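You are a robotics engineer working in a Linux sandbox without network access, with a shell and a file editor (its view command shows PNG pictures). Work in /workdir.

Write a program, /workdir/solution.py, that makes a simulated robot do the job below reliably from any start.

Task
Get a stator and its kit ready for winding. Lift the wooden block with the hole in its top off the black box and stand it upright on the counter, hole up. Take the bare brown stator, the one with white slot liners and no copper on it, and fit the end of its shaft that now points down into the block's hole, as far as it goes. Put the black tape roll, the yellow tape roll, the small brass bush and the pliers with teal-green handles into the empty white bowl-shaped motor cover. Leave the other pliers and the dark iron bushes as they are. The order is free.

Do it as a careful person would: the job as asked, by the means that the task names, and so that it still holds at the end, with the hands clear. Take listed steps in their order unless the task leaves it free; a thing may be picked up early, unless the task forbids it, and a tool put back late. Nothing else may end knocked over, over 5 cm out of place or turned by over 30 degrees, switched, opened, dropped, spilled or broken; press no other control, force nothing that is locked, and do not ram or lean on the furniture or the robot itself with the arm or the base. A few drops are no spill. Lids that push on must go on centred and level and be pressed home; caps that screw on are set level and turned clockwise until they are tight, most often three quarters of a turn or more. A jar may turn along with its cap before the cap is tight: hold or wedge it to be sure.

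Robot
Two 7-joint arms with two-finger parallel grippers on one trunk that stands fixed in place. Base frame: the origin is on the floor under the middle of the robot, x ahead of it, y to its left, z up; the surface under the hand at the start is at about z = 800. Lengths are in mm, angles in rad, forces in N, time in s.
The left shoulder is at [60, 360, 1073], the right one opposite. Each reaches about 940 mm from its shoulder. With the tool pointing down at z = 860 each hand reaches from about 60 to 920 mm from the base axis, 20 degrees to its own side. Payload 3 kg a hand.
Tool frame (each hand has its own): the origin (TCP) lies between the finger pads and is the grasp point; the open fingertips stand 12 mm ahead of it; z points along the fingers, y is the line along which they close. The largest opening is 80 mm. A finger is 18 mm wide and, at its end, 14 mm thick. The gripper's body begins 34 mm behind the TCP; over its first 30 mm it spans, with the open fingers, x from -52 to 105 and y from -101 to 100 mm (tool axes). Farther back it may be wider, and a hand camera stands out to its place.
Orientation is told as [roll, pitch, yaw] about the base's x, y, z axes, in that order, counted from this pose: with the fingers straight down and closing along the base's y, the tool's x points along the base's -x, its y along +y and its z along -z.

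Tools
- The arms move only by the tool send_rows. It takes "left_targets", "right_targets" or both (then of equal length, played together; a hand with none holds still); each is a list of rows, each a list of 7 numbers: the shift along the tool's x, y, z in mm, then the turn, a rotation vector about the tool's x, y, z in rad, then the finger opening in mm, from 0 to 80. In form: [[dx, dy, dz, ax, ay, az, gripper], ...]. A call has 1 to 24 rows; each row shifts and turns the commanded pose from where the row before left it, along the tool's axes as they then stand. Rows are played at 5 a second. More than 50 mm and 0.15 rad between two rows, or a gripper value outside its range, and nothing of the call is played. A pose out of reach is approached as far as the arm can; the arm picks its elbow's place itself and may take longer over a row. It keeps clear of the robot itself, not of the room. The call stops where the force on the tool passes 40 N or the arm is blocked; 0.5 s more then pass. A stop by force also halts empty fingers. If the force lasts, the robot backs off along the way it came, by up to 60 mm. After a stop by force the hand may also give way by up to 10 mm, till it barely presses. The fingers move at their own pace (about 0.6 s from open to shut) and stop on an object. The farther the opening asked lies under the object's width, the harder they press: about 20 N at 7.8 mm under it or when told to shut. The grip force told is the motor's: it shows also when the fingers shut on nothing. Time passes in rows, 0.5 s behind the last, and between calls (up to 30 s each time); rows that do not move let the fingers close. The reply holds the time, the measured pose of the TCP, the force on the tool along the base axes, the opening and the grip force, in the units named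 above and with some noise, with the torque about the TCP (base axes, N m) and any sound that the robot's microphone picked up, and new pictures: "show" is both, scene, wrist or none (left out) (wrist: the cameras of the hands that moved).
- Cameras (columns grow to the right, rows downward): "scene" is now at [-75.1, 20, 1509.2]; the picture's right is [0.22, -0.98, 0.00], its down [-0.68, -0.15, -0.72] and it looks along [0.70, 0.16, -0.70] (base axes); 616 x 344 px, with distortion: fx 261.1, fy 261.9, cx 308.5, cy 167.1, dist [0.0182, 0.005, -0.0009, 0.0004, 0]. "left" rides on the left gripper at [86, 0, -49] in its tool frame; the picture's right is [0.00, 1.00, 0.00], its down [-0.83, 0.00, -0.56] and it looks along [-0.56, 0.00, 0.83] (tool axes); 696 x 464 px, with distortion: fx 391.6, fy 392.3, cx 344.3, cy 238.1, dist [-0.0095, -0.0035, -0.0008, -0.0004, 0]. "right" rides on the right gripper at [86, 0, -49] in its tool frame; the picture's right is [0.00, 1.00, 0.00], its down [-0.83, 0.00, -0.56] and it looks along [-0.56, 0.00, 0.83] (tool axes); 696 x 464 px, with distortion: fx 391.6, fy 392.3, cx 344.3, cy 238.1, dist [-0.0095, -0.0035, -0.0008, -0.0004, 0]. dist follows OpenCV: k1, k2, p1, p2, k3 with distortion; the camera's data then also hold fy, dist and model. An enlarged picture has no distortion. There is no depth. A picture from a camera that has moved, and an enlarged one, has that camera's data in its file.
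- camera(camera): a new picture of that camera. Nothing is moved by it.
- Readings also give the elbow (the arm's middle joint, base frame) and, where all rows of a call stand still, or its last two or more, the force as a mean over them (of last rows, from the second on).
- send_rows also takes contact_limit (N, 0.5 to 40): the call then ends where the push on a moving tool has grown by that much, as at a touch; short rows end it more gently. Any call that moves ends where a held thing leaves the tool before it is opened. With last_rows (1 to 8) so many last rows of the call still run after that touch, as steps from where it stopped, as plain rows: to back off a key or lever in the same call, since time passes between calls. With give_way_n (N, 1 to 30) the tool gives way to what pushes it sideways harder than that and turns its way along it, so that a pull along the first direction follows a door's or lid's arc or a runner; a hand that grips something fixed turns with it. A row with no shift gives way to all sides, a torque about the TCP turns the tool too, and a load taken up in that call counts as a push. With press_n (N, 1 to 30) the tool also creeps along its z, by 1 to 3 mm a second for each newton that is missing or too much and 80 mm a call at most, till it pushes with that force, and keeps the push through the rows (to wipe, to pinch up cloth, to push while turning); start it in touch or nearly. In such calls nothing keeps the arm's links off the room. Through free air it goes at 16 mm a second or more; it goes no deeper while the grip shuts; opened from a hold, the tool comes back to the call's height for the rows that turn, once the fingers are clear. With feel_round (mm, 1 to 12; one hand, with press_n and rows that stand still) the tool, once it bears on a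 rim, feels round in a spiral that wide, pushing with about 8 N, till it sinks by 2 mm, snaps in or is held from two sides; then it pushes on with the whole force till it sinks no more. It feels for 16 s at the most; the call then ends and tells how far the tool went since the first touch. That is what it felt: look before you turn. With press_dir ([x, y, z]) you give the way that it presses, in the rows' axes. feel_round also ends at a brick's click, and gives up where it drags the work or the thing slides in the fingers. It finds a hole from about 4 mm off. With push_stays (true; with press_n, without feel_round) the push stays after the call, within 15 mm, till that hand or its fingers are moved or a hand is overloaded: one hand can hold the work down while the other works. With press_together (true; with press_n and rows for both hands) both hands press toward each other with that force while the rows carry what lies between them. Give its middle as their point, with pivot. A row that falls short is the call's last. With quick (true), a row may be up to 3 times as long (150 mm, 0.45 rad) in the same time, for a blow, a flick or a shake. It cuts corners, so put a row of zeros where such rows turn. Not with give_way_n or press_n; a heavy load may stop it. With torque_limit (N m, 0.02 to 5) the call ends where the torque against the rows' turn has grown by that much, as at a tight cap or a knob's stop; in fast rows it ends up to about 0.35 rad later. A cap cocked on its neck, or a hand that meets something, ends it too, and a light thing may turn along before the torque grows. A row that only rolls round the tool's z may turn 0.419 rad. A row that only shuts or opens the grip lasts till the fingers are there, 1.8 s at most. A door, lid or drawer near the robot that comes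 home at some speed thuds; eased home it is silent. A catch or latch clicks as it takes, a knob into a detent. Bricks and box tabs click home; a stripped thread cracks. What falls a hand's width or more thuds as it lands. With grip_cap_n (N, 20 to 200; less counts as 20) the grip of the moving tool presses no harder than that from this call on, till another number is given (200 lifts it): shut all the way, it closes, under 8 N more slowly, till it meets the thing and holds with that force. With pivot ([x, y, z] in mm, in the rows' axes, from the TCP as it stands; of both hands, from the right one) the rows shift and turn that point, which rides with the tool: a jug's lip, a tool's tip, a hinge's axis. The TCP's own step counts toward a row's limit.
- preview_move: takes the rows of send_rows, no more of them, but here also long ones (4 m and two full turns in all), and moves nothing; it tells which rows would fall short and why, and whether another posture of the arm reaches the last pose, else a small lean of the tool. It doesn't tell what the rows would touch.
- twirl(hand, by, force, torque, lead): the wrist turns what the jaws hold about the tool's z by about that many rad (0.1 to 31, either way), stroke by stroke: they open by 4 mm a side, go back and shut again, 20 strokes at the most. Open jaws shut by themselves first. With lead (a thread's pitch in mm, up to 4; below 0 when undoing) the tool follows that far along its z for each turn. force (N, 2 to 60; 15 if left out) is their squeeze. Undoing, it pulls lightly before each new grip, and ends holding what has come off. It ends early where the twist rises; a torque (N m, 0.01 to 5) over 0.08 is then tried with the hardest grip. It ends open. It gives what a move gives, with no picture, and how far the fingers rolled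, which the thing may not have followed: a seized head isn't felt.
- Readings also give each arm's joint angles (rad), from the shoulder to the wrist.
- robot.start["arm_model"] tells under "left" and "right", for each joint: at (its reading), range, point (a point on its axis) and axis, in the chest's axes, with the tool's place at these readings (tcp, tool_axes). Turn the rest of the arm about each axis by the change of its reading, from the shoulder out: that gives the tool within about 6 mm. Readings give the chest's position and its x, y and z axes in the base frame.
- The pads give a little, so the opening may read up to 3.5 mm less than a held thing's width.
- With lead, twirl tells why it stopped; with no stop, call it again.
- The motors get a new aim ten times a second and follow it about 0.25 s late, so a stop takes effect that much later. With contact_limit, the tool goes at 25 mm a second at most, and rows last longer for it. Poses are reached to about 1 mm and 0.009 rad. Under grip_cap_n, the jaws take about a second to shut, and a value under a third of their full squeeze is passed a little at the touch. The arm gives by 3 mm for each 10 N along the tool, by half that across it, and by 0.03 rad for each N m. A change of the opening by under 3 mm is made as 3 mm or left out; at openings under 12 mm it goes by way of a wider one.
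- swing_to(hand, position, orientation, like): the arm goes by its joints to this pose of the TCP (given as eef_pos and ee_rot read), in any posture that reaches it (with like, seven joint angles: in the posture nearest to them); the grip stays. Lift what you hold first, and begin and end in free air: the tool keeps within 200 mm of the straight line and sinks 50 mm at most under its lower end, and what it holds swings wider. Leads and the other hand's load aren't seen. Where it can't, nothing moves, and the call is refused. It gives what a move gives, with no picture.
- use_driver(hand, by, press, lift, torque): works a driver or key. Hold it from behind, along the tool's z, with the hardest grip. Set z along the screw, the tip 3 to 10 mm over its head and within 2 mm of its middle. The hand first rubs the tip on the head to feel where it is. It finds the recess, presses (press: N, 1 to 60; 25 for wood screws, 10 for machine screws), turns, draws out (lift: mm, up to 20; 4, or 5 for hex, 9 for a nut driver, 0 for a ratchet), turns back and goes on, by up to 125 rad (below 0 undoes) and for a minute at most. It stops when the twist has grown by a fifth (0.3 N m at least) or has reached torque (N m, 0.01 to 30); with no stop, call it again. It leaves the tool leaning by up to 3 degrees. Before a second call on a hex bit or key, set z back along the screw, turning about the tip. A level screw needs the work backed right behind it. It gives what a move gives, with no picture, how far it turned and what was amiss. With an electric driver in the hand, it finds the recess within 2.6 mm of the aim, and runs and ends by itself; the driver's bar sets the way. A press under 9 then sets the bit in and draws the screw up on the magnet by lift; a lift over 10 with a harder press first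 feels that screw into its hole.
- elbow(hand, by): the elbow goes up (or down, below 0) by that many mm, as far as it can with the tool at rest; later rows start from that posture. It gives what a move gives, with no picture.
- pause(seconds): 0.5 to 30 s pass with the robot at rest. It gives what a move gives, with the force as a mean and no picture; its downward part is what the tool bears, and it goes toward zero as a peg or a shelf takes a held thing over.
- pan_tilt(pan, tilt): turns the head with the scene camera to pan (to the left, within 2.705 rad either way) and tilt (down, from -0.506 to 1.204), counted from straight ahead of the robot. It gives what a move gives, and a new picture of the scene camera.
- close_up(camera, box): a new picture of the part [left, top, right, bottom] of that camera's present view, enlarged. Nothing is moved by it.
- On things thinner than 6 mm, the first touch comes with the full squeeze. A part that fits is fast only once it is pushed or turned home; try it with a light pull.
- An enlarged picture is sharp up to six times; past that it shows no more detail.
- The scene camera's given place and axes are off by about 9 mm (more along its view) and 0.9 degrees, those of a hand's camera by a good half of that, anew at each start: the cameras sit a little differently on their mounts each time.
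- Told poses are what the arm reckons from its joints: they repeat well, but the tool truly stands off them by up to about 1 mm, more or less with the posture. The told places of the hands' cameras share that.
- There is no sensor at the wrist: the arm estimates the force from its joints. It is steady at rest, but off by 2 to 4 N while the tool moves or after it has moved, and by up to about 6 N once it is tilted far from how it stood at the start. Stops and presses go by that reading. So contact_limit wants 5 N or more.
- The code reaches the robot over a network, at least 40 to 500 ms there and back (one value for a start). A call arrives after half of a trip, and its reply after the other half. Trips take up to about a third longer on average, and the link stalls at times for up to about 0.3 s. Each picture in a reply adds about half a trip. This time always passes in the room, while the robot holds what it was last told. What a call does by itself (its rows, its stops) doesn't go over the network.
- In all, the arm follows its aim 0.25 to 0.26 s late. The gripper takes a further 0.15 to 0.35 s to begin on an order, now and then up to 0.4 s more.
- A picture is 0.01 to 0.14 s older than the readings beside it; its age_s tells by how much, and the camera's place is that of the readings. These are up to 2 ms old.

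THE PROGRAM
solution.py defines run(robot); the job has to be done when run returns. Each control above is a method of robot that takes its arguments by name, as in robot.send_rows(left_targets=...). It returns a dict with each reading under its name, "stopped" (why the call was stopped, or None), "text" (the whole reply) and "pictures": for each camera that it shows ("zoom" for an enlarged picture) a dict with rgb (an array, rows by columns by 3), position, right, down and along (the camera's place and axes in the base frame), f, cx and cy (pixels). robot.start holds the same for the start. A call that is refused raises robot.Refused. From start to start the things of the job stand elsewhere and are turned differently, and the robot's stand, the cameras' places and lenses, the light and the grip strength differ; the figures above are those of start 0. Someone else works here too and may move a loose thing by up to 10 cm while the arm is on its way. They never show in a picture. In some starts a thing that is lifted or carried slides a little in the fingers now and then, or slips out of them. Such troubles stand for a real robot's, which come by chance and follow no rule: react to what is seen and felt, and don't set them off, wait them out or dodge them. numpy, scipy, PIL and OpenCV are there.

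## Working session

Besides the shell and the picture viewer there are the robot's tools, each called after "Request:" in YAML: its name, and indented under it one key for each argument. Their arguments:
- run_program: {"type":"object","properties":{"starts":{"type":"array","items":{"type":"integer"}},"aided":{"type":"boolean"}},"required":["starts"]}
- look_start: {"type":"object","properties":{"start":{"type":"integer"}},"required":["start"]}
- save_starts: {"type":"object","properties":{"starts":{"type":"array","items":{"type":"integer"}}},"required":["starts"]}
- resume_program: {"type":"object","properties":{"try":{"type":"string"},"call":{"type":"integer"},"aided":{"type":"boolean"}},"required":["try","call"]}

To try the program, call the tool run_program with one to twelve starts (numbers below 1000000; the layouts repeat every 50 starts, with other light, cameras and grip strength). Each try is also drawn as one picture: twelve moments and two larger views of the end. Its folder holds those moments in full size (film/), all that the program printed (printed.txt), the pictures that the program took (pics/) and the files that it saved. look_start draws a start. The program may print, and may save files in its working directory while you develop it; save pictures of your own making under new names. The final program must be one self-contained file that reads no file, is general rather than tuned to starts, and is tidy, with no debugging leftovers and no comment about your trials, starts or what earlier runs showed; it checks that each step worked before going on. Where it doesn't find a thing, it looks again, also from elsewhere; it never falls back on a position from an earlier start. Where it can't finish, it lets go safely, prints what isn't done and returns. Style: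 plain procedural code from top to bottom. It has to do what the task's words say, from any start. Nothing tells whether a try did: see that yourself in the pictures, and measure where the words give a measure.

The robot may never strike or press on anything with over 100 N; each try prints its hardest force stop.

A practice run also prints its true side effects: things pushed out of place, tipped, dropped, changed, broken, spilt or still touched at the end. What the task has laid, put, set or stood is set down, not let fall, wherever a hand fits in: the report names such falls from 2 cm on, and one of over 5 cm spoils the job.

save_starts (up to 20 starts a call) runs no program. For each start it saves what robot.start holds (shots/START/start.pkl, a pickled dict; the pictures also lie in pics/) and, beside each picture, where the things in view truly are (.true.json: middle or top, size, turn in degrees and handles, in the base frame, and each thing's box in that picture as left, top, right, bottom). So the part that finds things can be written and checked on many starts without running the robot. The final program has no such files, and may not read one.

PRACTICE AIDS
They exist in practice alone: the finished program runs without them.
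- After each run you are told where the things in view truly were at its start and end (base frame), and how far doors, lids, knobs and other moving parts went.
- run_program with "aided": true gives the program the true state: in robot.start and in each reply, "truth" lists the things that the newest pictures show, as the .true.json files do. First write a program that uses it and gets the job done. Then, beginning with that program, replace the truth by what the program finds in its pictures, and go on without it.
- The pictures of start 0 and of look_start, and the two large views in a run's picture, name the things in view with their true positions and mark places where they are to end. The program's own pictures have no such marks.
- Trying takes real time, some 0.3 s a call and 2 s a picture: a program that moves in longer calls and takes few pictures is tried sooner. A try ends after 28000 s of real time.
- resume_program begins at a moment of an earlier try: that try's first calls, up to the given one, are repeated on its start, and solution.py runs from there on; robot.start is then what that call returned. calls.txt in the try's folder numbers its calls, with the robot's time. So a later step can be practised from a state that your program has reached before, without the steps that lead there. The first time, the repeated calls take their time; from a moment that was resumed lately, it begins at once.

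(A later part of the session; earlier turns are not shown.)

Request:
run_program:
  starts: [17,20,51,53,55,57,58,59]
  aided: true

```text
start 17: the program ran to its end; ended at 766 s after 390 calls; force stops 1, the hardest at 40 N; side effects: none; picture: runs/021_start17/film.png
truly, at the start (base frame, mm): wooden stator stand middle [660.0, -230.0, 905.0], turned -90.0 degrees; bare stator middle [442.0, 90.0, 866.0], turned -82.0 degrees; stator stand hole top [660.0, -230.0, 924.0], turned -90.0 degrees; insulating tape roll middle [557.0, 331.0, 809.0], turned -90.0 degrees; spare cover top [690.0, 70.0, 807.0], turned -90.0 degrees; yellow tape roll middle [540.0, 210.0, 809.0], turned -90.0 degrees; brass shaft bush middle [571.0, -97.0, 807.0], turned -15.0 degrees; teal nose pliers middle [500.0, 365.0, 808.0], turned -5.0 degrees; gold fan motor shaft middle [685.0, 302.0, 879.0], turned to 0.0 degrees (shut 0.0, open 360.0); slate fan motor shaft middle [668.0, 505.0, 920.0], turned to 0.0 degrees (shut 0.0, open 360.0); gold fan motor middle [685.0, 302.0, 833.0], turned -70.0 degrees; black ballast box middle [660.0, -230.0, 827.0], turned -90.0 degrees; bottle cap middle [497.0, 647.0, 1093.0], turned -30.0 degrees; wound stator middle [856.0, 151.0, 879.0], turned -80.0 degrees; teal nose pliers handle middle [483.0, 388.0, 816.0], turned to 1.0 degrees (shut 0.0, open 34.0); wound stator middle [852.0, 342.0, 879.0], turned -80.0 degrees
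truly, at the end (base frame, mm): wooden stator stand middle [498.0, -226.0, 850.0], turned -88.0 degrees; bare stator middle [499.0, -226.0, 931.0], turned 160.0 degrees; insulating tape roll middle [732.0, 51.0, 826.0], turned 171.0 degrees; yellow tape roll middle [693.0, 22.0, 823.0], turned -112.0 degrees; brass shaft bush middle [695.0, 68.0, 814.0], turned -170.0 degrees; teal nose pliers middle [704.0, 40.0, 851.0], turned -5.0 degrees; bottle cap middle [497.0, 647.0, 1093.0], turned -30.0 degrees; water bottle middle [497.0, 647.0, 949.0], turned -30.0 degrees; slate fan motor shaft middle [668.0, 505.0, 920.0], turned to 0.0 degrees (shut 0.0, open 360.0); pink combination pliers middle [478.0, 506.0, 807.0], turned -19.0 degrees; red nose pliers middle [505.0, 395.0, 805.0], turned -15.0 degrees; red nose pliers handle middle [496.0, 419.0, 805.0], turned to 2.0 degrees (shut 0.0, open 34.0)
truly, parts that move: gold fan motor shaft turns from 0 (shut) to 360 (open) degrees: 0 at the start, 0 to 0 on the way, 0 at the end; slate fan motor shaft turns from 0 (shut) to 360 (open) degrees: 0 at the start, 0 to 0 on the way, 0 at the end; teal nose pliers handle turns from 0 (shut) to 34 (open) degrees: 1 at the start, -0 to 2.4 on the way, 0.2 at the end; brown fan motor shaft turns from 0 (shut) to 360 (open) degrees: 0 at the start, 0 to 0 on the way, 0 at the end; red nose pliers handle turns from 0 (shut) to 34 (open) degrees: 2 at the start, 2 to 2 on the way, 2 at the end; capacitor drawer slides from 0 (shut) to 300 (open) mm: 0 at the start, 0 to 0 on the way, 0 at the end; bearing drawer slides from 0 (shut) to 300 (open) mm: 0 at the start, 0 to 0 on the way, 0 at the end; pink combination pliers handle turns from 0 (shut) to 34 (open) degrees: 5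 at the start, 5 to 5 on the way, 5 at the end
The yellow tape slipped out of the fingers.
The black tape slipped out of the fingers.
The bush slipped out of the fingers.
The block slipped out of the fingers.
The block slipped out of the fingers.
The stator slipped out of the fingers.
The pliers slipped out of the fingers.
All done.

start 20: the program ran to its end; ended at 584 s after 285 calls; force stops 1, the hardest at 40 N; side effects: none; picture: runs/021_start20/film.png
truly, at the start (base frame, mm): wooden stator stand middle [610.0, -180.0, 905.0], turned -90.0 degrees; bare stator middle [392.0, 140.0, 866.0], turned -82.0 degrees; stator stand hole top [610.0, -180.0, 924.0], turned -90.0 degrees; insulating tape roll middle [507.0, 381.0, 809.0], turned -90.0 degrees; spare cover top [622.0, 134.0, 807.0], turned -4.0 degrees; yellow tape roll middle [490.0, 260.0, 809.0], turned -90.0 degrees; brass shaft bush middle [552.0, -19.0, 807.0], turned 20.0 degrees; teal nose pliers middle [450.0, 415.0, 808.0], turned -5.0 degrees; brown fan motor shaft middle [799.0, -85.0, 895.0], turned to 0.0 degrees (shut 0.0, open 360.0); gold fan motor shaft middle [635.0, 352.0, 879.0], turned to 0.0 degrees (shut 0.0, open 360.0); black ballast box middle [610.0, -180.0, 827.0], turned -90.0 degrees; slate fan motor shaft middle [618.0, 555.0, 920.0], turned to 0.0 degrees (shut 0.0, open 360.0); bottle cap middle [447.0, 697.0, 1093.0], turned -30.0 degrees; brown fan motor middle [799.0, -85.0, 842.0], turned -90.0 degrees; gold fan motor middle [635.0, 352.0, 833.0], turned -70.0 degrees; teal nose pliers handle middle [433.0, 438.0, 816.0], turned to 1.0 degrees (shut 0.0, open 34.0)
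truly, at the end (base frame, mm): wooden stator stand middle [450.0, -180.0, 850.0], turned -90.0 degrees; bare stator middle [452.0, -179.0, 931.0], turned 133.0 degrees; stator stand hole top [450.0, -180.0, 869.0], turned -90.0 degrees; insulating tape roll middle [636.0, 153.0, 827.0], turned -146.0 degrees; yellow tape roll middle [589.0, 123.0, 825.0], turned 88.0 degrees; brass shaft bush middle [576.0, 138.0, 834.0], turned 161.0 degrees; teal nose pliers middle [600.0, 143.0, 850.0], turned -64.0 degrees; bottle cap middle [447.0, 697.0, 1093.0], turned -30.0 degrees; slate fan motor shaft middle [618.0, 555.0, 920.0], turned to 0.0 degrees (shut 0.0, open 360.0); water bottle middle [447.0, 697.0, 949.0], turned -30.0 degrees; red nose pliers middle [455.0, 445.0, 805.0], turned -15.0 degrees; gold fan motor shaft middle [635.0, 352.0, 879.0], turned to -0.0 degrees (shut 0.0, open 360.0); red nose pliers handle middle [446.0, 469.0, 805.0], turned to 2.0 degrees (shut 0.0, open 34.0); yellow screwdriver middle [435.0, 323.0, 812.0], turned 85.0 degrees
truly, parts that move: brown fan motor shaft turns from 0 (shut) to 360 (open) degrees: 0 at the start, 0 to 0 on the way, 0 at the end; gold fan motor shaft turns from 0 (shut) to 360 (open) degrees: 0 at the start, 0 to 0 on the way, -0 at the end; slate fan motor shaft turns from 0 (shut) to 360 (open) degrees: 0 at the start, 0 to 0 on the way, 0 at the end; teal nose pliers handle turns from 0 (shut) to 34 (open) degrees: 1 at the start, 0 to 1 on the way, 0.4 at the end; red nose pliers handle turns from 0 (shut) to 34 (open) degrees: 2 at the start, 2 to 2 on the way, 2 at the end; capacitor drawer slides from 0 (shut) to 300 (open) mm: 0 at the start, 0 to 0 on the way, 0 at the end; bearing drawer slides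 from 0 (shut) to 300 (open) mm: 0 at the start, 0 to 0 on the way, 0 at the end; tool drawer slides from 0 (shut) to 300 (open) mm: 0 at the start, 0 to 0 on the way, 0 at the end
The yellow tape slipped out of the fingers.
The black tape slipped out of the fingers.
The bush slipped out of the fingers.
The block slipped out of the fingers.
The stator slipped out of the fingers.
The pliers slipped out of the fingers.
All done.

start 51: the program ran to its end; ended at 786 s after 343 calls; force stops 0; side effects: screwdriver was pushed out of place; picture: runs/021_start51/film.png
truly, at the start (base frame, mm): wooden stator stand middle [660.0, -230.0, 905.0], turned -90.0 degrees; bare stator middle [442.0, 90.0, 866.0], turned -82.0 degrees; stator stand hole top [660.0, -230.0, 924.0], turned -90.0 degrees; insulating tape roll middle [557.0, 331.0, 809.0], turned -90.0 degrees; spare cover top [690.0, 70.0, 807.0], turned -90.0 degrees; yellow tape roll middle [540.0, 210.0, 809.0], turned -90.0 degrees; brass shaft bush middle [584.0, 101.0, 807.0], turned 174.0 degrees; teal nose pliers middle [500.0, 365.0, 808.0], turned -5.0 degrees; gold fan motor shaft middle [685.0, 302.0, 879.0], turned to 0.0 degrees (shut 0.0, open 360.0); gold fan motor middle [685.0, 302.0, 833.0], turned -70.0 degrees; slate fan motor shaft middle [668.0, 505.0, 920.0], turned to 0.0 degrees (shut 0.0, open 360.0); teal nose pliers handle middle [483.0, 388.0, 816.0], turned to 1.0 degrees (shut 0.0, open 34.0); yellow screwdriver middle [485.0, 273.0, 812.0], turned 85.0 degrees; spare motor cover middle [690.0, 70.0, 833.0], turned -90.0 degrees; red nose pliers middle [505.0, 395.0, 805.0], turned -15.0 degrees; wound stator middle [856.0, 151.0, 879.0], turned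 -80.0 degrees
truly, at the end (base frame, mm): wooden stator stand middle [503.0, -218.0, 850.0], turned -90.0 degrees; bare stator middle [503.0, -218.0, 931.0], turned 151.0 degrees; insulating tape roll middle [711.0, 72.0, 826.0], turned -16.0 degrees; spare cover top [690.0, 70.0, 807.0], turned -90.0 degrees; yellow tape roll middle [667.0, 92.0, 823.0], turned -147.0 degrees; brass shaft bush middle [628.0, 90.0, 870.0], turned -106.0 degrees; teal nose pliers middle [669.0, 80.0, 856.0], turned -73.0 degrees; bottle cap middle [497.0, 647.0, 1093.0], turned -30.0 degrees; water bottle middle [497.0, 647.0, 949.0], turned -30.0 degrees; slate fan motor shaft middle [668.0, 505.0, 920.0], turned to 0.0 degrees (shut 0.0, open 360.0); pink combination pliers middle [478.0, 506.0, 807.0], turned -19.0 degrees; yellow screwdriver middle [479.0, 281.0, 812.0], turned -116.0 degrees; red nose pliers middle [505.0, 395.0, 805.0], turned -15.0 degrees; red nose pliers handle middle [496.0, 419.0, 805.0], turned to 2.0 degrees (shut 0.0, open 34.0)
truly, parts that move: gold fan motor shaft turns from 0 (shut) to 360 (open) degrees: 0 at the start, 0 to 0 on the way, 0 at the end; slate fan motor shaft turns from 0 (shut) to 360 (open) degrees: 0 at the start, 0 to 0 on the way, 0 at the end; teal nose pliers handle turns from 0 (shut) to 34 (open) degrees: 1 at the start, 0.8 to 8.8 on the way, 8.8 at the end; brown fan motor shaft turns from 0 (shut) to 360 (open) degrees: 0 at the start, 0 to 0 on the way, 0 at the end; red nose pliers handle turns from 0 (shut) to 34 (open) degrees: 2 at the start, 2 to 2 on the way, 2 at the end; capacitor drawer slides from 0 (shut) to 300 (open) mm: 0 at the start, 0 to 0 on the way, 0 at the end; bearing drawer slides from 0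 (shut) to 300 (open) mm: 0 at the start, 0 to 0 on the way, 0 at the end; tool drawer slides from 0 (shut) to 300 (open) mm: 0 at the start, 0 to 0 on the way, 0 at the end
The yellow tape slipped out of the fingers.
The black tape slipped out of the fingers.
The bush slipped out of the fingers.
The block slipped out of the fingers.
The stator slipped out of the fingers.
The pliers slipped out of the fingers.
Not done: yellow tape, bush

start 53: the program ran to its end; ended at 599 s after 275 calls; force stops 1, the hardest at 40 N; side effects: none; picture: runs/021_start53/film.png
truly, at the start (base frame, mm): wooden stator stand middle [560.0, -230.0, 905.0], turned -90.0 degrees; bare stator middle [342.0, 91.0, 866.0], turned -82.0 degrees; stator stand hole top [560.0, -230.0, 924.0], turned -90.0 degrees; insulating tape roll middle [457.0, 331.0, 809.0], turned -90.0 degrees; spare cover top [590.0, 70.0, 807.0], turned -90.0 degrees; yellow tape roll middle [474.0, 102.0, 809.0], turned 79.0 degrees; brass shaft bush middle [502.0, -95.0, 807.0], turned 39.0 degrees; teal nose pliers middle [400.0, 365.0, 808.0], turned -5.0 degrees; brown fan motor shaft middle [749.0, -135.0, 895.0], turned to 0.0 degrees (shut 0.0, open 360.0); black ballast box middle [560.0, -230.0, 827.0], turned -90.0 degrees; gold fan motor shaft middle [585.0, 302.0, 879.0], turned to 0.0 degrees (shut 0.0, open 360.0); slate fan motor shaft middle [568.0, 505.0, 920.0], turned to 0.0 degrees (shut 0.0, open 360.0); brown fan motor middle [749.0, -135.0, 842.0], turned -90.0 degrees; gold fan motor middle [585.0, 302.0, 833.0], turned -70.0 degrees; teal nose pliers handle middle [383.0, 388.0, 816.0], turned to 1.0 degrees (shut 0.0, open 34.0); yellow screwdriver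 middle [385.0, 273.0, 812.0], turned 85.0 degrees
truly, at the end (base frame, mm): wooden stator stand middle [400.0, -227.0, 850.0], turned -90.0 degrees; bare stator middle [398.0, -227.0, 931.0], turned 128.0 degrees; stator stand hole top [400.0, -227.0, 869.0], turned -90.0 degrees; insulating tape roll middle [567.0, 74.0, 827.0], turned 20.0 degrees; spare cover top [591.0, 69.0, 807.0], turned -93.0 degrees; yellow tape roll middle [619.0, 80.0, 823.0], turned -53.0 degrees; brass shaft bush middle [601.0, 40.0, 820.0], turned 132.0 degrees; teal nose pliers middle [600.0, 56.0, 853.0], turned 87.0 degrees; slate fan motor shaft middle [568.0, 505.0, 920.0], turned to 0.0 degrees (shut 0.0, open 360.0); water bottle middle [397.0, 647.0, 949.0], turned -30.0 degrees; gold fan motor shaft middle [585.0, 302.0, 879.0], turned to 0.0 degrees (shut 0.0, open 360.0); red nose pliers handle middle [396.0, 419.0, 805.0], turned to 2.0 degrees (shut 0.0, open 34.0); red nose pliers middle [405.0, 395.0, 805.0], turned -15.0 degrees; pink combination pliers middle [378.0, 506.0, 807.0], turned -19.0 degrees; pink combination pliers handle middle [367.0, 539.0, 807.0], turned to 5.0 degrees (shut 0.0, open 34.0); slate fan motor middle [568.0, 505.0, 833.0], turned -40.0 degrees
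truly, parts that move: brown fan motor shaft turns from 0 (shut) to 360 (open) degrees: 0 at the start, 0 to 0 on the way, 0 at the end; gold fan motor shaft turns from 0 (shut) to 360 (open) degrees: 0 at the start, 0 to 0 on the way, 0 at the end; slate fan motor shaft turns from 0 (shut) to 360 (open) degrees: 0 at the start, 0 to 0 on the way, 0 at the end; teal nose pliers handle turns from 0 (shut) to 34 (open) degrees: 1 at the start, -0 to 1.9 on the way, 1.9 at the end; red nose pliers handle turns from 0 (shut) to 34 (open) degrees: 2 at the start, 2 to 2 on the way, 2 at the end; pink combination pliers handle turns from 0 (shut) to 34 (open) degrees: 5 at the start, 5 to 5 on the way, 5 at the end; capacitor drawer slides from 0 (shut) to 300 (open) mm: 0 at the start, 0 to 0 on the way, 0 at the end; bearing drawer slides from 0 (shut) to 300 (open) mm: 0 at the start, 0 to 0 on the way, 0 at the end
The yellow tape slipped out of the fingers.
The black tape slipped out of the fingers.
The bush slipped out of the fingers.
The block slipped out of the fingers.
The block slipped out of the fingers.
The stator slipped out of the fingers.
All done.

start 55: the program ran to its end; ended at 1010 s after 424 calls; force stops 2, the hardest at 40 N; side effects: none; picture: runs/021_start55/film.png
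truly, at the start (base frame, mm): wooden stator stand middle [610.0, -230.0, 905.0], turned -90.0 degrees; bare stator middle [392.0, 90.0, 866.0], turned -82.0 degrees; stator stand hole top [610.0, -230.0, 924.0], turned -90.0 degrees; insulating tape roll middle [507.0, 331.0, 809.0], turned -90.0 degrees; spare cover top [640.0, 70.0, 807.0], turned -90.0 degrees; yellow tape roll middle [518.0, 129.0, 809.0], turned -14.0 degrees; brass shaft bush middle [523.0, 3.0, 807.0], turned -151.0 degrees; teal nose pliers middle [450.0, 365.0, 808.0], turned -5.0 degrees; gold fan motor shaft middle [635.0, 302.0, 879.0], turned to 0.0 degrees (shut 0.0, open 360.0); black ballast box middle [610.0, -230.0, 827.0], turned -90.0 degrees; wound stator middle [806.0, 151.0, 879.0], turned -80.0 degrees; brown fan motor shaft middle [799.0, -135.0, 895.0], turned to 0.0 degrees (shut 0.0, open 360.0); slate fan motor shaft middle [618.0, 505.0, 920.0], turned to 0.0 degrees (shut 0.0, open 360.0); gold fan motor middle [635.0, 302.0, 833.0], turned -70.0 degrees; wound stator middle [802.0, 342.0, 879.0], turned -80.0 degrees; threading wire middle [693.0, 179.0, 805.0], turned -90.0 degrees
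truly, at the end (base frame, mm): wooden stator stand middle [451.0, -224.0, 850.0], turned -90.0 degrees; bare stator middle [452.0, -224.0, 931.0], turned 160.0 degrees; stator stand hole top [451.0, -224.0, 869.0], turned -90.0 degrees; insulating tape roll middle [629.0, 70.0, 825.0], turned 90.0 degrees; spare cover top [649.0, 61.0, 807.0], turned -91.0 degrees; yellow tape roll middle [542.0, 150.0, 809.0], turned -4.0 degrees; brass shaft bush middle [680.0, 50.0, 814.0], turned -132.0 degrees; teal nose pliers middle [578.0, 196.0, 832.0], turned 73.0 degrees; bottle cap middle [447.0, 647.0, 1093.0], turned -30.0 degrees; red nose pliers handle middle [446.0, 419.0, 805.0], turned to 2.0 degrees (shut 0.0, open 34.0); red nose pliers middle [455.0, 395.0, 805.0], turned -15.0 degrees; gold fan motor shaft middle [635.0, 302.0, 879.0], turned to 0.0 degrees (shut 0.0, open 360.0)
truly, parts that move: gold fan motor shaft turns from 0 (shut) to 360 (open) degrees: 0 at the start, 0 to 0 on the way, 0 at the end; brown fan motor shaft turns from 0 (shut) to 360 (open) degrees: 0 at the start, 0 to 0 on the way, 0 at the end; slate fan motor shaft turns from 0 (shut) to 360 (open) degrees: 0 at the start, 0 to 0 on the way, 0 at the end; teal nose pliers handle turns from 0 (shut) to 34 (open) degrees: 1 at the start, 1 to 14.3 on the way, 14.3 at the end; red nose pliers handle turns from 0 (shut) to 34 (open) degrees: 2 at the start, 2 to 2 on the way, 2 at the end; pink combination pliers handle turns from 0 (shut) to 34 (open) degrees: 5 at the start, 5 to 5 on the way, 5 at the end; bearing drawer slides from 0 (shut) to 300 (open) mm: 0 at the start, 0 to 0 on the way, 0 at the end; capacitor drawer slides from 0 (shut) to 300 (open) mm: 0 at the start,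 0 to 0 on the way, 0 at the end
The black tape slipped out of the fingers.
The bush slipped out of the fingers.
The block slipped out of the fingers.
The stator slipped out of the fingers.
The stator slipped out of the fingers.
The yellow tape slipped out of the fingers.
The pliers slipped out of the fingers.
Not done: yellow tape, pliers

start 57: the program ran to its end; ended at 591 s after 270 calls; force stops 2, the hardest at 40 N; side effects: stator stand tipped; picture: runs/021_start57/film.png
truly, at the start (base frame, mm): wooden stator stand middle [610.0, -230.0, 905.0], turned -90.0 degrees; bare stator middle [392.0, 90.0, 866.0], turned -82.0 degrees; stator stand hole top [610.0, -230.0, 924.0], turned -90.0 degrees; insulating tape roll middle [507.0, 331.0, 809.0], turned -90.0 degrees; spare cover top [640.0, 70.0, 807.0], turned -90.0 degrees; yellow tape roll middle [490.0, 210.0, 809.0], turned -90.0 degrees; brass shaft bush middle [530.0, 83.0, 807.0], turned 33.0 degrees; teal nose pliers middle [450.0, 365.0, 808.0], turned -5.0 degrees; slate fan motor shaft middle [618.0, 505.0, 920.0], turned to 0.0 degrees (shut 0.0, open 360.0); bottle cap middle [447.0, 647.0, 1093.0], turned -30.0 degrees; gold fan motor shaft middle [635.0, 302.0, 879.0], turned to 0.0 degrees (shut 0.0, open 360.0); brown fan motor shaft middle [799.0, -135.0, 895.0], turned to 0.0 degrees (shut 0.0, open 360.0); gold fan motor middle [635.0, 302.0, 833.0], turned -70.0 degrees; slate fan motor middle [618.0, 505.0, 833.0], turned -40.0 degrees; black ballast box middle [610.0, -230.0, 827.0], turned -90.0 degrees; wound stator middle [802.0, 342.0, 879.0], turned -80.0 degrees
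truly, at the end (base frame, mm): wooden stator stand middle [426.0, -199.0, 860.0], turned -91.0 degrees; bare stator middle [392.0, 90.0, 866.0], turned -82.0 degrees; stator stand hole top [407.0, -199.0, 860.0], turned -91.0 degrees; insulating tape roll middle [639.0, 41.0, 829.0], turned 90.0 degrees; spare cover top [641.0, 70.0, 807.0], turned -90.0 degrees; yellow tape roll middle [645.0, 100.0, 823.0], turned 176.0 degrees; brass shaft bush middle [674.0, 69.0, 820.0], turned -129.0 degrees; teal nose pliers middle [663.0, 83.0, 851.0], turned 172.0 degrees; bottle cap middle [447.0, 647.0, 1093.0], turned -30.0 degrees; water bottle middle [447.0, 647.0, 949.0], turned -30.0 degrees; slate fan motor shaft middle [618.0, 505.0, 920.0], turned to 0.0 degrees (shut 0.0, open 360.0); red nose pliers handle middle [446.0, 419.0, 805.0], turned to 2.0 degrees (shut 0.0, open 34.0); red nose pliers middle [455.0, 395.0, 805.0], turned -15.0 degrees; pink combination pliers middle [428.0, 506.0, 807.0], turned -19.0 degrees; pink combination pliers handle middle [417.0, 539.0, 807.0], turned to 5.0 degrees (shut 0.0, open 34.0)
truly, parts that move: slate fan motor shaft turns from 0 (shut) to 360 (open) degrees: 0 at the start, 0 to 0 on the way, 0 at the end; gold fan motor shaft turns from 0 (shut) to 360 (open) degrees: 0 at the start, 0 to 0 on the way, 0 at the end; brown fan motor shaft turns from 0 (shut) to 360 (open) degrees: 0 at the start, 0 to 0 on the way, 0 at the end; teal nose pliers handle turns from 0 (shut) to 34 (open) degrees: 1 at the start, 0.1 to 34 on the way, 1.3 at the end; red nose pliers handle turns from 0 (shut) to 34 (open) degrees: 2 at the start, 2 to 2 on the way, 2 at the end; pink combination pliers handle turns from 0 (shut)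 to 34 (open) degrees: 5 at the start, 5 to 5 on the way, 5 at the end; capacitor drawer slides from 0 (shut) to 300 (open) mm: 0 at the start, 0 to 0 on the way, 0 at the end; bearing drawer slides from 0 (shut) to 300 (open) mm: 0 at the start, 0 to 0 on the way, 0 at the end
The yellow tape slipped out of the fingers.
The black tape slipped out of the fingers.
The bush slipped out of the fingers.
The block slipped out of the fingers.
The pliers slipped out of the fingers.
Not done: block, stator

start 58: the program ran to its end; ended at 582 s after 277 calls; force stops 0; side effects: none; picture: runs/021_start58/film.png
truly, at the start (base frame, mm): wooden stator stand middle [810.0, -230.0, 905.0], turned -90.0 degrees; bare stator middle [592.0, 90.0, 866.0], turned -82.0 degrees; stator stand hole top [810.0, -230.0, 924.0], turned -90.0 degrees; insulating tape roll middle [707.0, 331.0, 809.0], turned -90.0 degrees; spare cover top [840.0, 70.0, 807.0], turned -90.0 degrees; yellow tape roll middle [690.0, 210.0, 809.0], turned -90.0 degrees; brass shaft bush middle [636.0, -68.0, 807.0], turned 81.0 degrees; teal nose pliers middle [650.0, 365.0, 808.0], turned -5.0 degrees; yellow screwdriver middle [635.0, 273.0, 812.0], turned 85.0 degrees; teal nose pliers handle middle [633.0, 388.0, 816.0], turned to 1.0 degrees (shut 0.0, open 34.0); red nose pliers middle [655.0, 395.0, 805.0], turned -15.0 degrees; red nose pliers handle middle [646.0, 419.0, 805.0], turned to 2.0 degrees (shut 0.0, open 34.0); gold fan motor shaft middle [835.0, 302.0, 879.0], turned to 0.0 degrees (shut 0.0, open 360.0)
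truly, at the end (base frame, mm): wooden stator stand middle [643.0, -193.0, 850.0], turned -91.0 degrees; bare stator middle [613.0, 22.0, 872.0], turned -138.0 degrees; stator stand hole top [643.0, -193.0, 869.0], turned -91.0 degrees; insulating tape roll middle [892.0, 50.0, 825.0], turned 98.0 degrees; spare cover top [889.0, 71.0, 807.0], turned -83.0 degrees; yellow tape roll middle [867.0, 94.0, 823.0], turned 48.0 degrees; brass shaft bush middle [923.0, 79.0, 823.0], turned 8.0 degrees; teal nose pliers middle [852.0, 104.0, 855.0], turned 175.0 degrees; bottle cap middle [647.0, 647.0, 1093.0], turned -30.0 degrees
truly, parts that move: teal nose pliers handle turns from 0 (shut) to 34 (open) degrees: 1 at the start, -0 to 34 on the way, 17.9 at the end; red nose pliers handle turns from 0 (shut) to 34 (open) degrees: 2 at the start, 1.9 to 2 on the way, 1.9 at the end; gold fan motor shaft turns from 0 (shut) to 360 (open) degrees: 0 at the start, 0 to 0 on the way, 0 at the end; brown fan motor shaft turns from 0 (shut) to 360 (open) degrees: 0 at the start, 0 to 0 on the way, 0 at the end; slate fan motor shaft turns from 0 (shut) to 360 (open) degrees: 0 at the start, 0 to 0 on the way, 0 at the end; capacitor drawer slides from 0 (shut) to 300 (open) mm: 0 at the start, 0 to 0 on the way, 0 at the end; bearing drawer slides from 0 (shut) to 300 (open) mm: 0 at the start, 0 to 0 on the way, 0 at the end; tool drawer slides from 0 (shut) to 300 (open) mm: 0 at the start, 0 to 0 on the way, 0 at the end
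The yellow tape slipped out of the fingers.
The black tape slipped out of the fingers.
The bush slipped out of the fingers.
The block slipped out of the fingers.
The stator slipped out of the fingers.
The pliers slipped out of the fingers.
Not done: stator

start 59: the program ran to its end; ended at 669 s after 310 calls; force stops 0; side effects: none; picture: runs/021_start59/film.png
truly, at the start (base frame, mm): wooden stator stand middle [660.0, -230.0, 905.0], turned -90.0 degrees; bare stator middle [442.0, 90.0, 866.0], turned -82.0 degrees; stator stand hole top [660.0, -230.0, 924.0], turned -90.0 degrees; insulating tape roll middle [557.0, 331.0, 809.0], turned -90.0 degrees; spare cover top [690.0, 70.0, 807.0], turned -90.0 degrees; yellow tape roll middle [540.0, 210.0, 809.0], turned -90.0 degrees; brass shaft bush middle [583.0, 155.0, 807.0], turned -147.0 degrees; teal nose pliers middle [500.0, 365.0, 808.0], turned -5.0 degrees; brown fan motor shaft middle [849.0, -135.0, 895.0], turned to 0.0 degrees (shut 0.0, open 360.0); bottle cap middle [497.0, 647.0, 1093.0], turned -30.0 degrees; black ballast box middle [660.0, -230.0, 827.0], turned -90.0 degrees; slate fan motor shaft middle [668.0, 505.0, 920.0], turned to 0.0 degrees (shut 0.0, open 360.0); gold fan motor shaft middle [685.0, 302.0, 879.0], turned to 0.0 degrees (shut 0.0, open 360.0); brown fan motor middle [849.0, -135.0, 842.0], turned -90.0 degrees; spare motor cover middle [690.0, 70.0, 833.0], turned -90.0 degrees; gold fan motor middle [685.0, 302.0, 833.0], turned -70.0 degrees
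truly, at the end (base frame, mm): wooden stator stand middle [502.0, -226.0, 850.0], turned -90.0 degrees; bare stator middle [458.0, 32.0, 872.0], turned -127.0 degrees; stator stand hole top [502.0, -226.0, 869.0], turned -90.0 degrees; insulating tape roll middle [698.0, 42.0, 825.0], turned 61.0 degrees; spare cover top [696.0, 62.0, 807.0], turned -93.0 degrees; yellow tape roll middle [716.0, 93.0, 828.0], turned -112.0 degrees; brass shaft bush middle [677.0, 91.0, 817.0], turned -169.0 degrees; teal nose pliers middle [703.0, 74.0, 851.0], turned -93.0 degrees; bottle cap middle [497.0, 647.0, 1093.0], turned -30.0 degrees; water bottle middle [497.0, 647.0, 949.0], turned -30.0 degrees; slate fan motor shaft middle [668.0, 505.0, 920.0], turned to 0.0 degrees (shut 0.0, open 360.0); pink combination pliers middle [478.0, 506.0, 807.0], turned -19.0 degrees; red nose pliers middle [505.0, 395.0, 805.0], turned -15.0 degrees; red nose pliers handle middle [496.0, 419.0, 805.0], turned to 2.0 degrees (shut 0.0, open 34.0)
truly, parts that move: brown fan motor shaft turns from 0 (shut) to 360 (open) degrees: 0 at the start, 0 to 0 on the way, 0 at the end; slate fan motor shaft turns from 0 (shut) to 360 (open) degrees: 0 at the start, 0 to 0 on the way, 0 at the end; gold fan motor shaft turns from 0 (shut) to 360 (open) degrees: 0 at the start, 0 to 0 on the way, 0 at the end; teal nose pliers handle turns from 0 (shut) to 34 (open) degrees: 1 at the start, 0 to 3 on the way, 2.9 at the end; red nose pliers handle turns from 0 (shut) to 34 (open) degrees: 2 at the start, 2 to 2 on the way, 2 at the end; capacitor drawer slides from 0 (shut) to 300 (open) mm: 0 at the start, 0 to 0 on the way, 0 at the end; bearing drawer slides from 0 (shut) to 300 (open) mm: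 0 at the start, 0 to 0 on the way, 0 at the end; tool drawer slides from 0 (shut) to 300 (open) mm: 0 at the start, 0 to 0 on the way, 0 at the end
The yellow tape slipped out of the fingers.
The black tape slipped out of the fingers.
The bush slipped out of the fingers.
The block slipped out of the fingers.
The stator slipped out of the fingers.
The pliers slipped out of the fingers.
Not done: stator, yellow tape
```

```bash
cd /workdir && wc -l src/* && cat src/00_head.py src/10_motion.py src/20_camera.py
```

```text
   62 src/00_head.py
  157 src/10_motion.py
  131 src/20_camera.py
  308 src/30_find.py
  107 src/40_room.py
  112 src/50_look.py
  392 src/60_job.py
 1269 total
"""Stand the block on the counter, seat the bare stator in it and put the kit into the white cover."""
import itertools

import cv2
import numpy as np
from scipy import ndimage
from scipy.optimize import least_squares, minimize
from scipy.spatial.transform import Rotation

COUNTER = 800.0
UP = np.array([0.0, 0.0, 1.0])
FINGERS_DOWN = np.diag([-1.0, 1.0, -1.0])
SIDE = {"left": 1, "right": -1}
OTHER = {"left": "right", "right": "left"}
SHOULDER = {hand: np.array([60.0, 360.0 * side, 1073.0]) for hand, side in SIDE.items()}
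FINGERTIP = 12.0
CAMERA_PLACE = np.array([86.0, 0.0, -49.0])
CAMERA_SLANT = 0.595
PAD_CORNER = np.array([9.0, 49.0, 9.6])
WORK_AREA = ((200, -480), (1050, 760))
MAP_CELL, MAP_STEP, MAP_LEVELS = 2.5, 6.0, 32

BLOCK_HALF = np.array([80.0, 60.0, 50.0])
BOX_HEIGHT = 55.0
HOLE_RADIUS = 12.0
CORE_RADIUS, CORE_THICKNESS = 76.0, 20.5
SHAFT_ABOVE, SHAFT_BELOW = 84.5, 60.5
STATOR_LEAN = 0.54
# One side of a slot liner: distance from the shaft, and half its width there.
LINERS, LINER = 14, ((35.1, 1.0), (38.2, 2.8), (42.4, 3.7), (46.5, 4.6), (50.6, 5.5), (53.2, 3.5))
# Rings: inner and outer radius of the top face, and its height over the counter.
RINGS = {"black tape": (16.5, 30.0, 18.0), "yellow tape": (11.7, 20.0, 18.0),
         "bush": (7.6, 13.0, 14.0), "cover": (61.0, 74.5, 63.0)}
BUSH_FLANGE = 16.0
# The middle line of a pliers' handle, from the widest place: x toward the nose, y across.
HANDLE_LINE = np.array([[-27, 19.2], [-12, 20.3], [0, 20.5], [10, 20.0], [20, 17.8], [32, 13.6], [43, 9.7]])
HANDLE_RADIUS, RIVET, NOSE = 5.8, 85.0, 125.0
PLIERS_ANGLES = ("yaw", "pitch", "roll", "spread")

KIT = ("yellow tape", "black tape", "bush", "pliers")
# How wide the fingers open to take each thing, and the least and most they read when they hold it.
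GRIPS = {"yellow tape": (54, 36, 43), "black tape": (26, 10, 19), "bush": (46, 22, 34),
         "pliers": (22, 7, 16), "block": (58, 44, 54), "stator": (50, 12, 19)}
# Where each ring goes in the cover: its angle from the pliers' nose and its distance from the middle.
BERTHS = {"yellow tape": (-1.57, 24.0), "black tape": (1.57, 21.5), "bush": (-2.9, 31.0)}
LEAST_SCORE = {"cover": 0.13, "yellow tape": 0.2, "black tape": 0.2, "bush": 0.23,
               "pliers": 0.45, "block": 0.22, "stator": 0.14}
# The views of a look round: hand, target (x from the counter's near edge, y), yaw and slant.
ROUND = (("right", 180, -120, -1.2, 0.45), ("right", 300, -200, 0.0, 0.25), ("right", 190, 90, 0.0, 0.05),
         ("right", 360, 30, 0.0, 0.55), ("right", 240, 100, 1.5, 0.5), ("right", 150, -60, 2.7, 0.4),
         ("left", 190, 400, 0.0, 0.1), ("left", 180, 380, 1.4, 0.45), ("left", 230, 170, 0.0, 0.05),
         ("left", 360, 270, 0.0, 0.55), ("left", 260, 150, -1.5, 0.5), ("left", 150, 260, -2.7, 0.4))

NOW = {}
OPENING = {}
MOUNT = {}
ROOM = {}
THINGS = {}
LAST_SEEN = {}
BLOCKED = []


# ---------------------------------------------------------------- moving the arms

def unit(vector):
    return np.asarray(vector, float) / np.linalg.norm(vector)


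def heading(angle):
    return np.array([np.cos(angle), np.sin(angle), 0.0])


def bearing(vector):
    return float(np.arctan2(vector[1], vector[0]))


def wrapped(angle):
    return (angle + np.pi) % (2 * np.pi) - np.pi


def turn(rotation_vector):
    return Rotation.from_rotvec(rotation_vector).as_matrix()


def at_height(point, z):
    return np.array([point[0], point[1], z], float)


def apart(a, b):
    return float(np.hypot(a[0] - b[0], a[1] - b[1]))


def attitude(yaw, pitch=0.0, roll=0.0):
    return Rotation.from_euler("xyz", [roll, pitch, yaw]).as_matrix()


def tool_axes(yaw, pitch=0.0, roll=0.0):
    return attitude(yaw, pitch, roll) @ FINGERS_DOWN


def lean_of(axis):
    """The rotation vector that takes the vertical to this axis."""
    hinge = np.cross(UP, axis)
    return hinge / max(np.linalg.norm(hinge), 1e-9) * np.arccos(np.clip(axis[2], -1, 1))


def tool_pose(hand):
    roll, pitch, yaw = NOW[hand + "_ee_rot"]
    return np.array(NOW[hand + "_eef_pos"], float), tool_axes(yaw, pitch, roll)


def note(reply):
    NOW.update(reply)
    return reply


def easy_yaw(hand, position):
    """The yaw at which the last joint stands in the middle of its range."""
    return bearing(position - SHOULDER[hand]) - SIDE[hand] * np.pi / 4


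def coordinates(hand, position, axes):
    """A pose as x, y, z, lean about x, lean about y and a yaw within the last joint's range."""
    lean = lean_of(-axes[:, 2])
    middle = easy_yaw(hand, position)
    yaw = middle + wrapped(bearing(-(turn(-lean) @ axes)[:, 0]) - middle)
    return np.array([*position, lean[0], lean[1], yaw])


def stretch_of(hand, position, axes):
    """How far the wrist is from the shoulder in this pose."""
    inward = SHOULDER[hand] - (position - 207 * axes[:, 2])
    return np.linalg.norm(inward - 88 * unit(inward - (inward @ axes[:, 2]) * axes[:, 2]))


def within_reach(hand, position, axes):
    """The pose, drawn as far toward the arm's easy range as it has to be."""
    for place in np.linspace(position, at_height(SHOULDER[hand] + [380, 0, 0], position[2]), 61):
        if 232 < stretch_of(hand, place, axes) < 703:
            break
    return place, axes


def strain(hand, position, axes):
    """Near 0 for an easy pose, rising toward the arm's length and the last joint's ends, infinite past them."""
    stretch = stretch_of(hand, position, axes)
    twist = abs(coordinates(hand, position, axes)[5] - easy_yaw(hand, position))
    if not (228 < stretch < 710 and twist < 2.68):
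        return np.inf
    return 2 * ramp(stretch, 620, 710) ** 2 + ramp(stretch, 280, 228) + 0.1 * twist + ramp(twist, 2.3, 2.68)


def poses_between(hand, start, goal, step, swing):
    begin = coordinates(hand, *start)
    way = coordinates(hand, *goal) - begin
    count = int(max(np.linalg.norm(way[:3]) / step, np.linalg.norm(way[3:]) / swing) + 0.999)
    return [(c[:3], turn([c[3], c[4], 0]) @ tool_axes(c[5])) for c in np.linspace(begin, begin + way, count + 1)[1:]]


def rows_through(hand, poses, step, swing):
    """Rows that take the tool from where it stands through the poses."""
    path = [tool_pose(hand)]
    for goal in poses:
        path += poses_between(hand, path[-1], goal, step, swing)
    return [[float(v) for v in (*(axes.T @ (new_position - position)),
                                *Rotation.from_matrix(axes.T @ new_axes).as_rotvec(), OPENING[hand])]
            for (position, axes), (new_position, new_axes) in zip(path, path[1:])]


def move(robot, hand, poses, step=40.0, swing=0.13, **options):
    """Move through the poses; returns why the arm stopped early, or None."""
    rows = rows_through(hand, poses, step, swing)
    for first in range(0, len(rows), 24):
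        try:
            stop = note(robot.send_rows(**{hand + "_targets": rows[first:first + 24]}, **options))["stopped"]
        except robot.Refused as refusal:
            return f"refused: {refusal}"
        if stop:
            if "left the tool" in stop:
                set_fingers(robot, hand, 0)
            return stop
    return None


def shifted(pose, by):
    return pose[0] + by, pose[1]


def short_of(hand, pose):
    position, axes = tool_pose(hand)
    return np.linalg.norm(position - pose[0]) + 30 * Rotation.from_matrix(axes.T @ pose[1]).magnitude()


def settle(robot, hand, pose):
    """Take out what a long move has left over; tells whether the tool is there."""
    for _ in range(3):
        if short_of(hand, pose) < 1.0 or short_of(hand, pose) > 25 or move(robot, hand, [pose]):
            break
    return short_of(hand, pose) < 3.0


def feel_to(robot, hand, pose, force):
    """Go slowly to the pose or till a touch, which has to repeat to count; returns the way that is left."""
    for _ in range(4):
        before = tool_pose(hand)
        stop = move(robot, hand, [pose], step=3.6, contact_limit=force)
        if not stop or "left the tool" in stop or short_of(hand, before) < 2.5:
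            break
    return np.linalg.norm(tool_pose(hand)[0] - pose[0])


def set_fingers(robot, hand, opening):
    OPENING[hand] = float(min(opening, 80))
    note(robot.send_rows(**{hand + "_targets": [[0, 0, 0, 0, 0, 0, OPENING[hand]]] * 3}))
    return NOW[hand + "_finger_gap"]


def holds(hand):
    return OPENING[hand] == 0 and NOW[hand + "_finger_gap"] > 4
# ---------------------------------------------------------------- pictures

def camera_pose(view):
    mount = MOUNT[view["hand"]]
    return view["eye"] + view["axes"] @ mount[:3], view["axes"] @ turn(mount[3:])


def project(view, points):
    eye, axes = camera_pose(view)
    seen = (points - eye) @ axes
    depth = np.maximum(seen[..., 2], 1.0)
    x, y = np.clip(seen[..., 0] / depth, -2, 2), np.clip(seen[..., 1] / depth, -2, 2)
    k1, k2, p1, p2 = view["dist"][:4]
    r = x * x + y * y
    bulge = 1 + k1 * r + k2 * r * r
    bent = np.stack([x * bulge + 2 * p1 * x * y + p2 * (r + 2 * x * x),
                     y * bulge + 2 * p2 * x * y + p1 * (r + 2 * y * y)], -1)
    return (bent * view["focal"] + view["centre"]).astype(np.float32)


def warp(view, layer, grid):
    """A layer of the view's picture as it falls on a grid of points."""
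    return cv2.remap(layer, project(view, grid), None, cv2.INTER_LINEAR)


def level_grid(low, high, z, cell):
    x, y = np.meshgrid(np.arange(low[0], high[0], cell), np.arange(low[1], high[1], cell), indexing="ij")
    return np.stack([x, y, np.full(x.shape, z)], -1).astype(float)


def make_view(hand, picture, tool, opening):
    rgb = np.asarray(picture["rgb"])
    view = {"hand": hand, "tool": tool, "opening": opening, "rgb": rgb,
            "log": np.log(cv2.GaussianBlur(rgb.astype(np.float32), (0, 0), 0.7) + 8),
            "eye": np.array(picture["position"], float),
            "axes": np.array([picture["right"], picture["down"], picture["along"]], float).T,
            "focal": np.array([picture["f"], picture.get("fy", picture["f"])]),
            "centre": np.array([picture["cx"], picture["cy"]]),
            "dist": picture.get("dist", np.zeros(5))}
    view["room"] = past_fingers(view)
    return view


def past_fingers(view):
    """1 where the picture shows the room, 0 where it shows the fingers."""
    position, axes = view["tool"]
    mask = np.ones(view["rgb"].shape[:2], np.float32)
    for side in (-1, 1):
        corners = np.array([[x, side * (view["opening"] / 2 + y), z] for x in (-11, 12)
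                            for y, z in ((-2, 11), (16, 11), (16, -7), (30, -25), (-2, -30))])
        for part in (corners[[0, 1, 4, 5, 6, 9, 2, 7]], corners[[2, 3, 4, 7, 8, 9]]):
            outline = cv2.convexHull(project(view, position + part @ axes.T))
            cv2.fillConvexPoly(mask, outline.astype(np.int32), 0)
    return mask


def finger_marks(views):
    """Where the outer front corner of each pad is seen, as directions in the camera's axes."""
    position, axes = views[0]["tool"]
    eye, camera_axes = camera_pose(views[0])
    y, z = np.meshgrid(np.arange(-8, 8.01, 0.1), np.arange(-8, 8.01, 0.1), indexing="ij")
    marks = []
    for side in (-1, 1):
        grid = position + ((PAD_CORNER + np.stack([0 * y, y, z], -1)) * [1, side, 1]) @ axes.T
        pixels = project(views[0], grid)
        strips = np.array([cv2.remap(v["rgb"].mean(2), pixels, None, cv2.INTER_CUBIC) for v in views])
        across = ndimage.gaussian_filter1d(strips[:, :, :40].mean((0, 2)), 4, order=1)
        i = 40 + np.argmax(across[40:-40])
        along = np.abs(ndimage.gaussian_filter1d(strips[:, i - 40:i + 30], 4, axis=2, order=1))
        j = 40 + np.argmax(np.sqrt(along).mean((0, 1))[40:-40])
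        marks.append(unit((grid[i, j] - eye) @ camera_axes))
    return np.array(marks)


def shared_features(views):
    """Pairs of views and, for each pair, the directions in which both see the same spot."""
    coarse = level_grid(*WORK_AREA, COUNTER + 20, 10.0)
    sift = cv2.SIFT_create(1500, contrastThreshold=0.02)
    features = []
    for view in views:
        shown = coarse[warp(view, view["room"], coarse) > 0]
        grid = level_grid(shown.min(0), shown.max(0), COUNTER + 20, 1.0)
        pixels = project(view, grid)
        rgb, room = (cv2.remap(view[layer], pixels, None, cv2.INTER_LINEAR) for layer in ("rgb", "room"))
        grey = cv2.cvtColor(rgb, cv2.COLOR_RGB2GRAY)
        mask = cv2.erode((room > 0.99).astype(np.uint8), np.ones((15, 15)))
        upright = {k.pt: cv2.KeyPoint(*k.pt, k.size, 0, k.response, k.octave)
                   for k in sift.detect(grey, mask) if k.size < 14}
        keys, looks = sift.compute(grey, list(upright.values()))
        spots = np.array([grid[0, 0] + [k.pt[1] - 0.25, k.pt[0] - 0.25, 0] for k in keys])
        features.append((spots, looks))
    pairs, directions = [], []
    for i, j in itertools.combinations(range(len(views)), 2):
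        (spots_i, looks_i), (spots_j, looks_j) = features[i], features[j]
        (eye_i, axes_i), (eye_j, axes_j) = camera_pose(views[i]), camera_pose(views[j])
        if min(len(spots_i), len(spots_j)) < 2 or np.linalg.norm(eye_i - eye_j) < 60:
            continue
        for best, second in cv2.BFMatcher().knnMatch(looks_i, looks_j, 2):
            a, b = spots_i[best.queryIdx], spots_j[best.trainIdx]
            if best.distance < 0.75 * second.distance and apart(a, b) < 150:
                pairs.append((i, j))
                directions.append((unit((a - eye_i) @ axes_i), unit((b - eye_j) @ axes_j)))
    return np.array(pairs, int).reshape(-1, 2), np.array(directions).reshape(-1, 2, 3)


def calibrate(views):
    """Find how each camera sits on its mount: rays to one spot must meet, and the pads lie where they do."""
    pairs, directions = shared_features(views)
    spread = np.array([3, 3, 3, 0.006, 0.006, 0.006])
    own = {hand: [view for view in views if view["hand"] == hand] for hand in SIDE}
    marks = {}

    def misses(x):
        MOUNT.update(zip(SIDE, x.reshape(2, 6) * spread))
        eyes, axes = map(np.array, zip(*[camera_pose(view) for view in views]))
        rays = np.einsum("mkab,mkb->mka", axes[pairs], directions)
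        normal = np.cross(rays[:, 0], rays[:, 1])
        gaps = np.sum(normal * (eyes[pairs[:, 1]] - eyes[pairs[:, 0]]), 1) / np.linalg.norm(normal, axis=1)
        parts = [gaps / np.sqrt(1 + (gaps / tolerance) ** 2), x]
        for hand, seen in marks.items():
            position, tool = own[hand][0]["tool"]
            eye, camera_axes = camera_pose(own[hand][0])
            corners = position + (PAD_CORNER * [[1, -1, 1], [1, 1, 1]]) @ tool.T
            parts.append(12 * np.cross((corners - eye) @ camera_axes, seen).ravel())
        return np.concatenate(parts)

    x = np.zeros(12)
    for tolerance in (8.0, 3.0, 1.5, 1.2):
        x = least_squares(misses, x, max_nfev=20).x
        misses(x)
        marks = {hand: finger_marks(own[hand]) for hand in SIDE if own[hand] and tolerance < 5}
```

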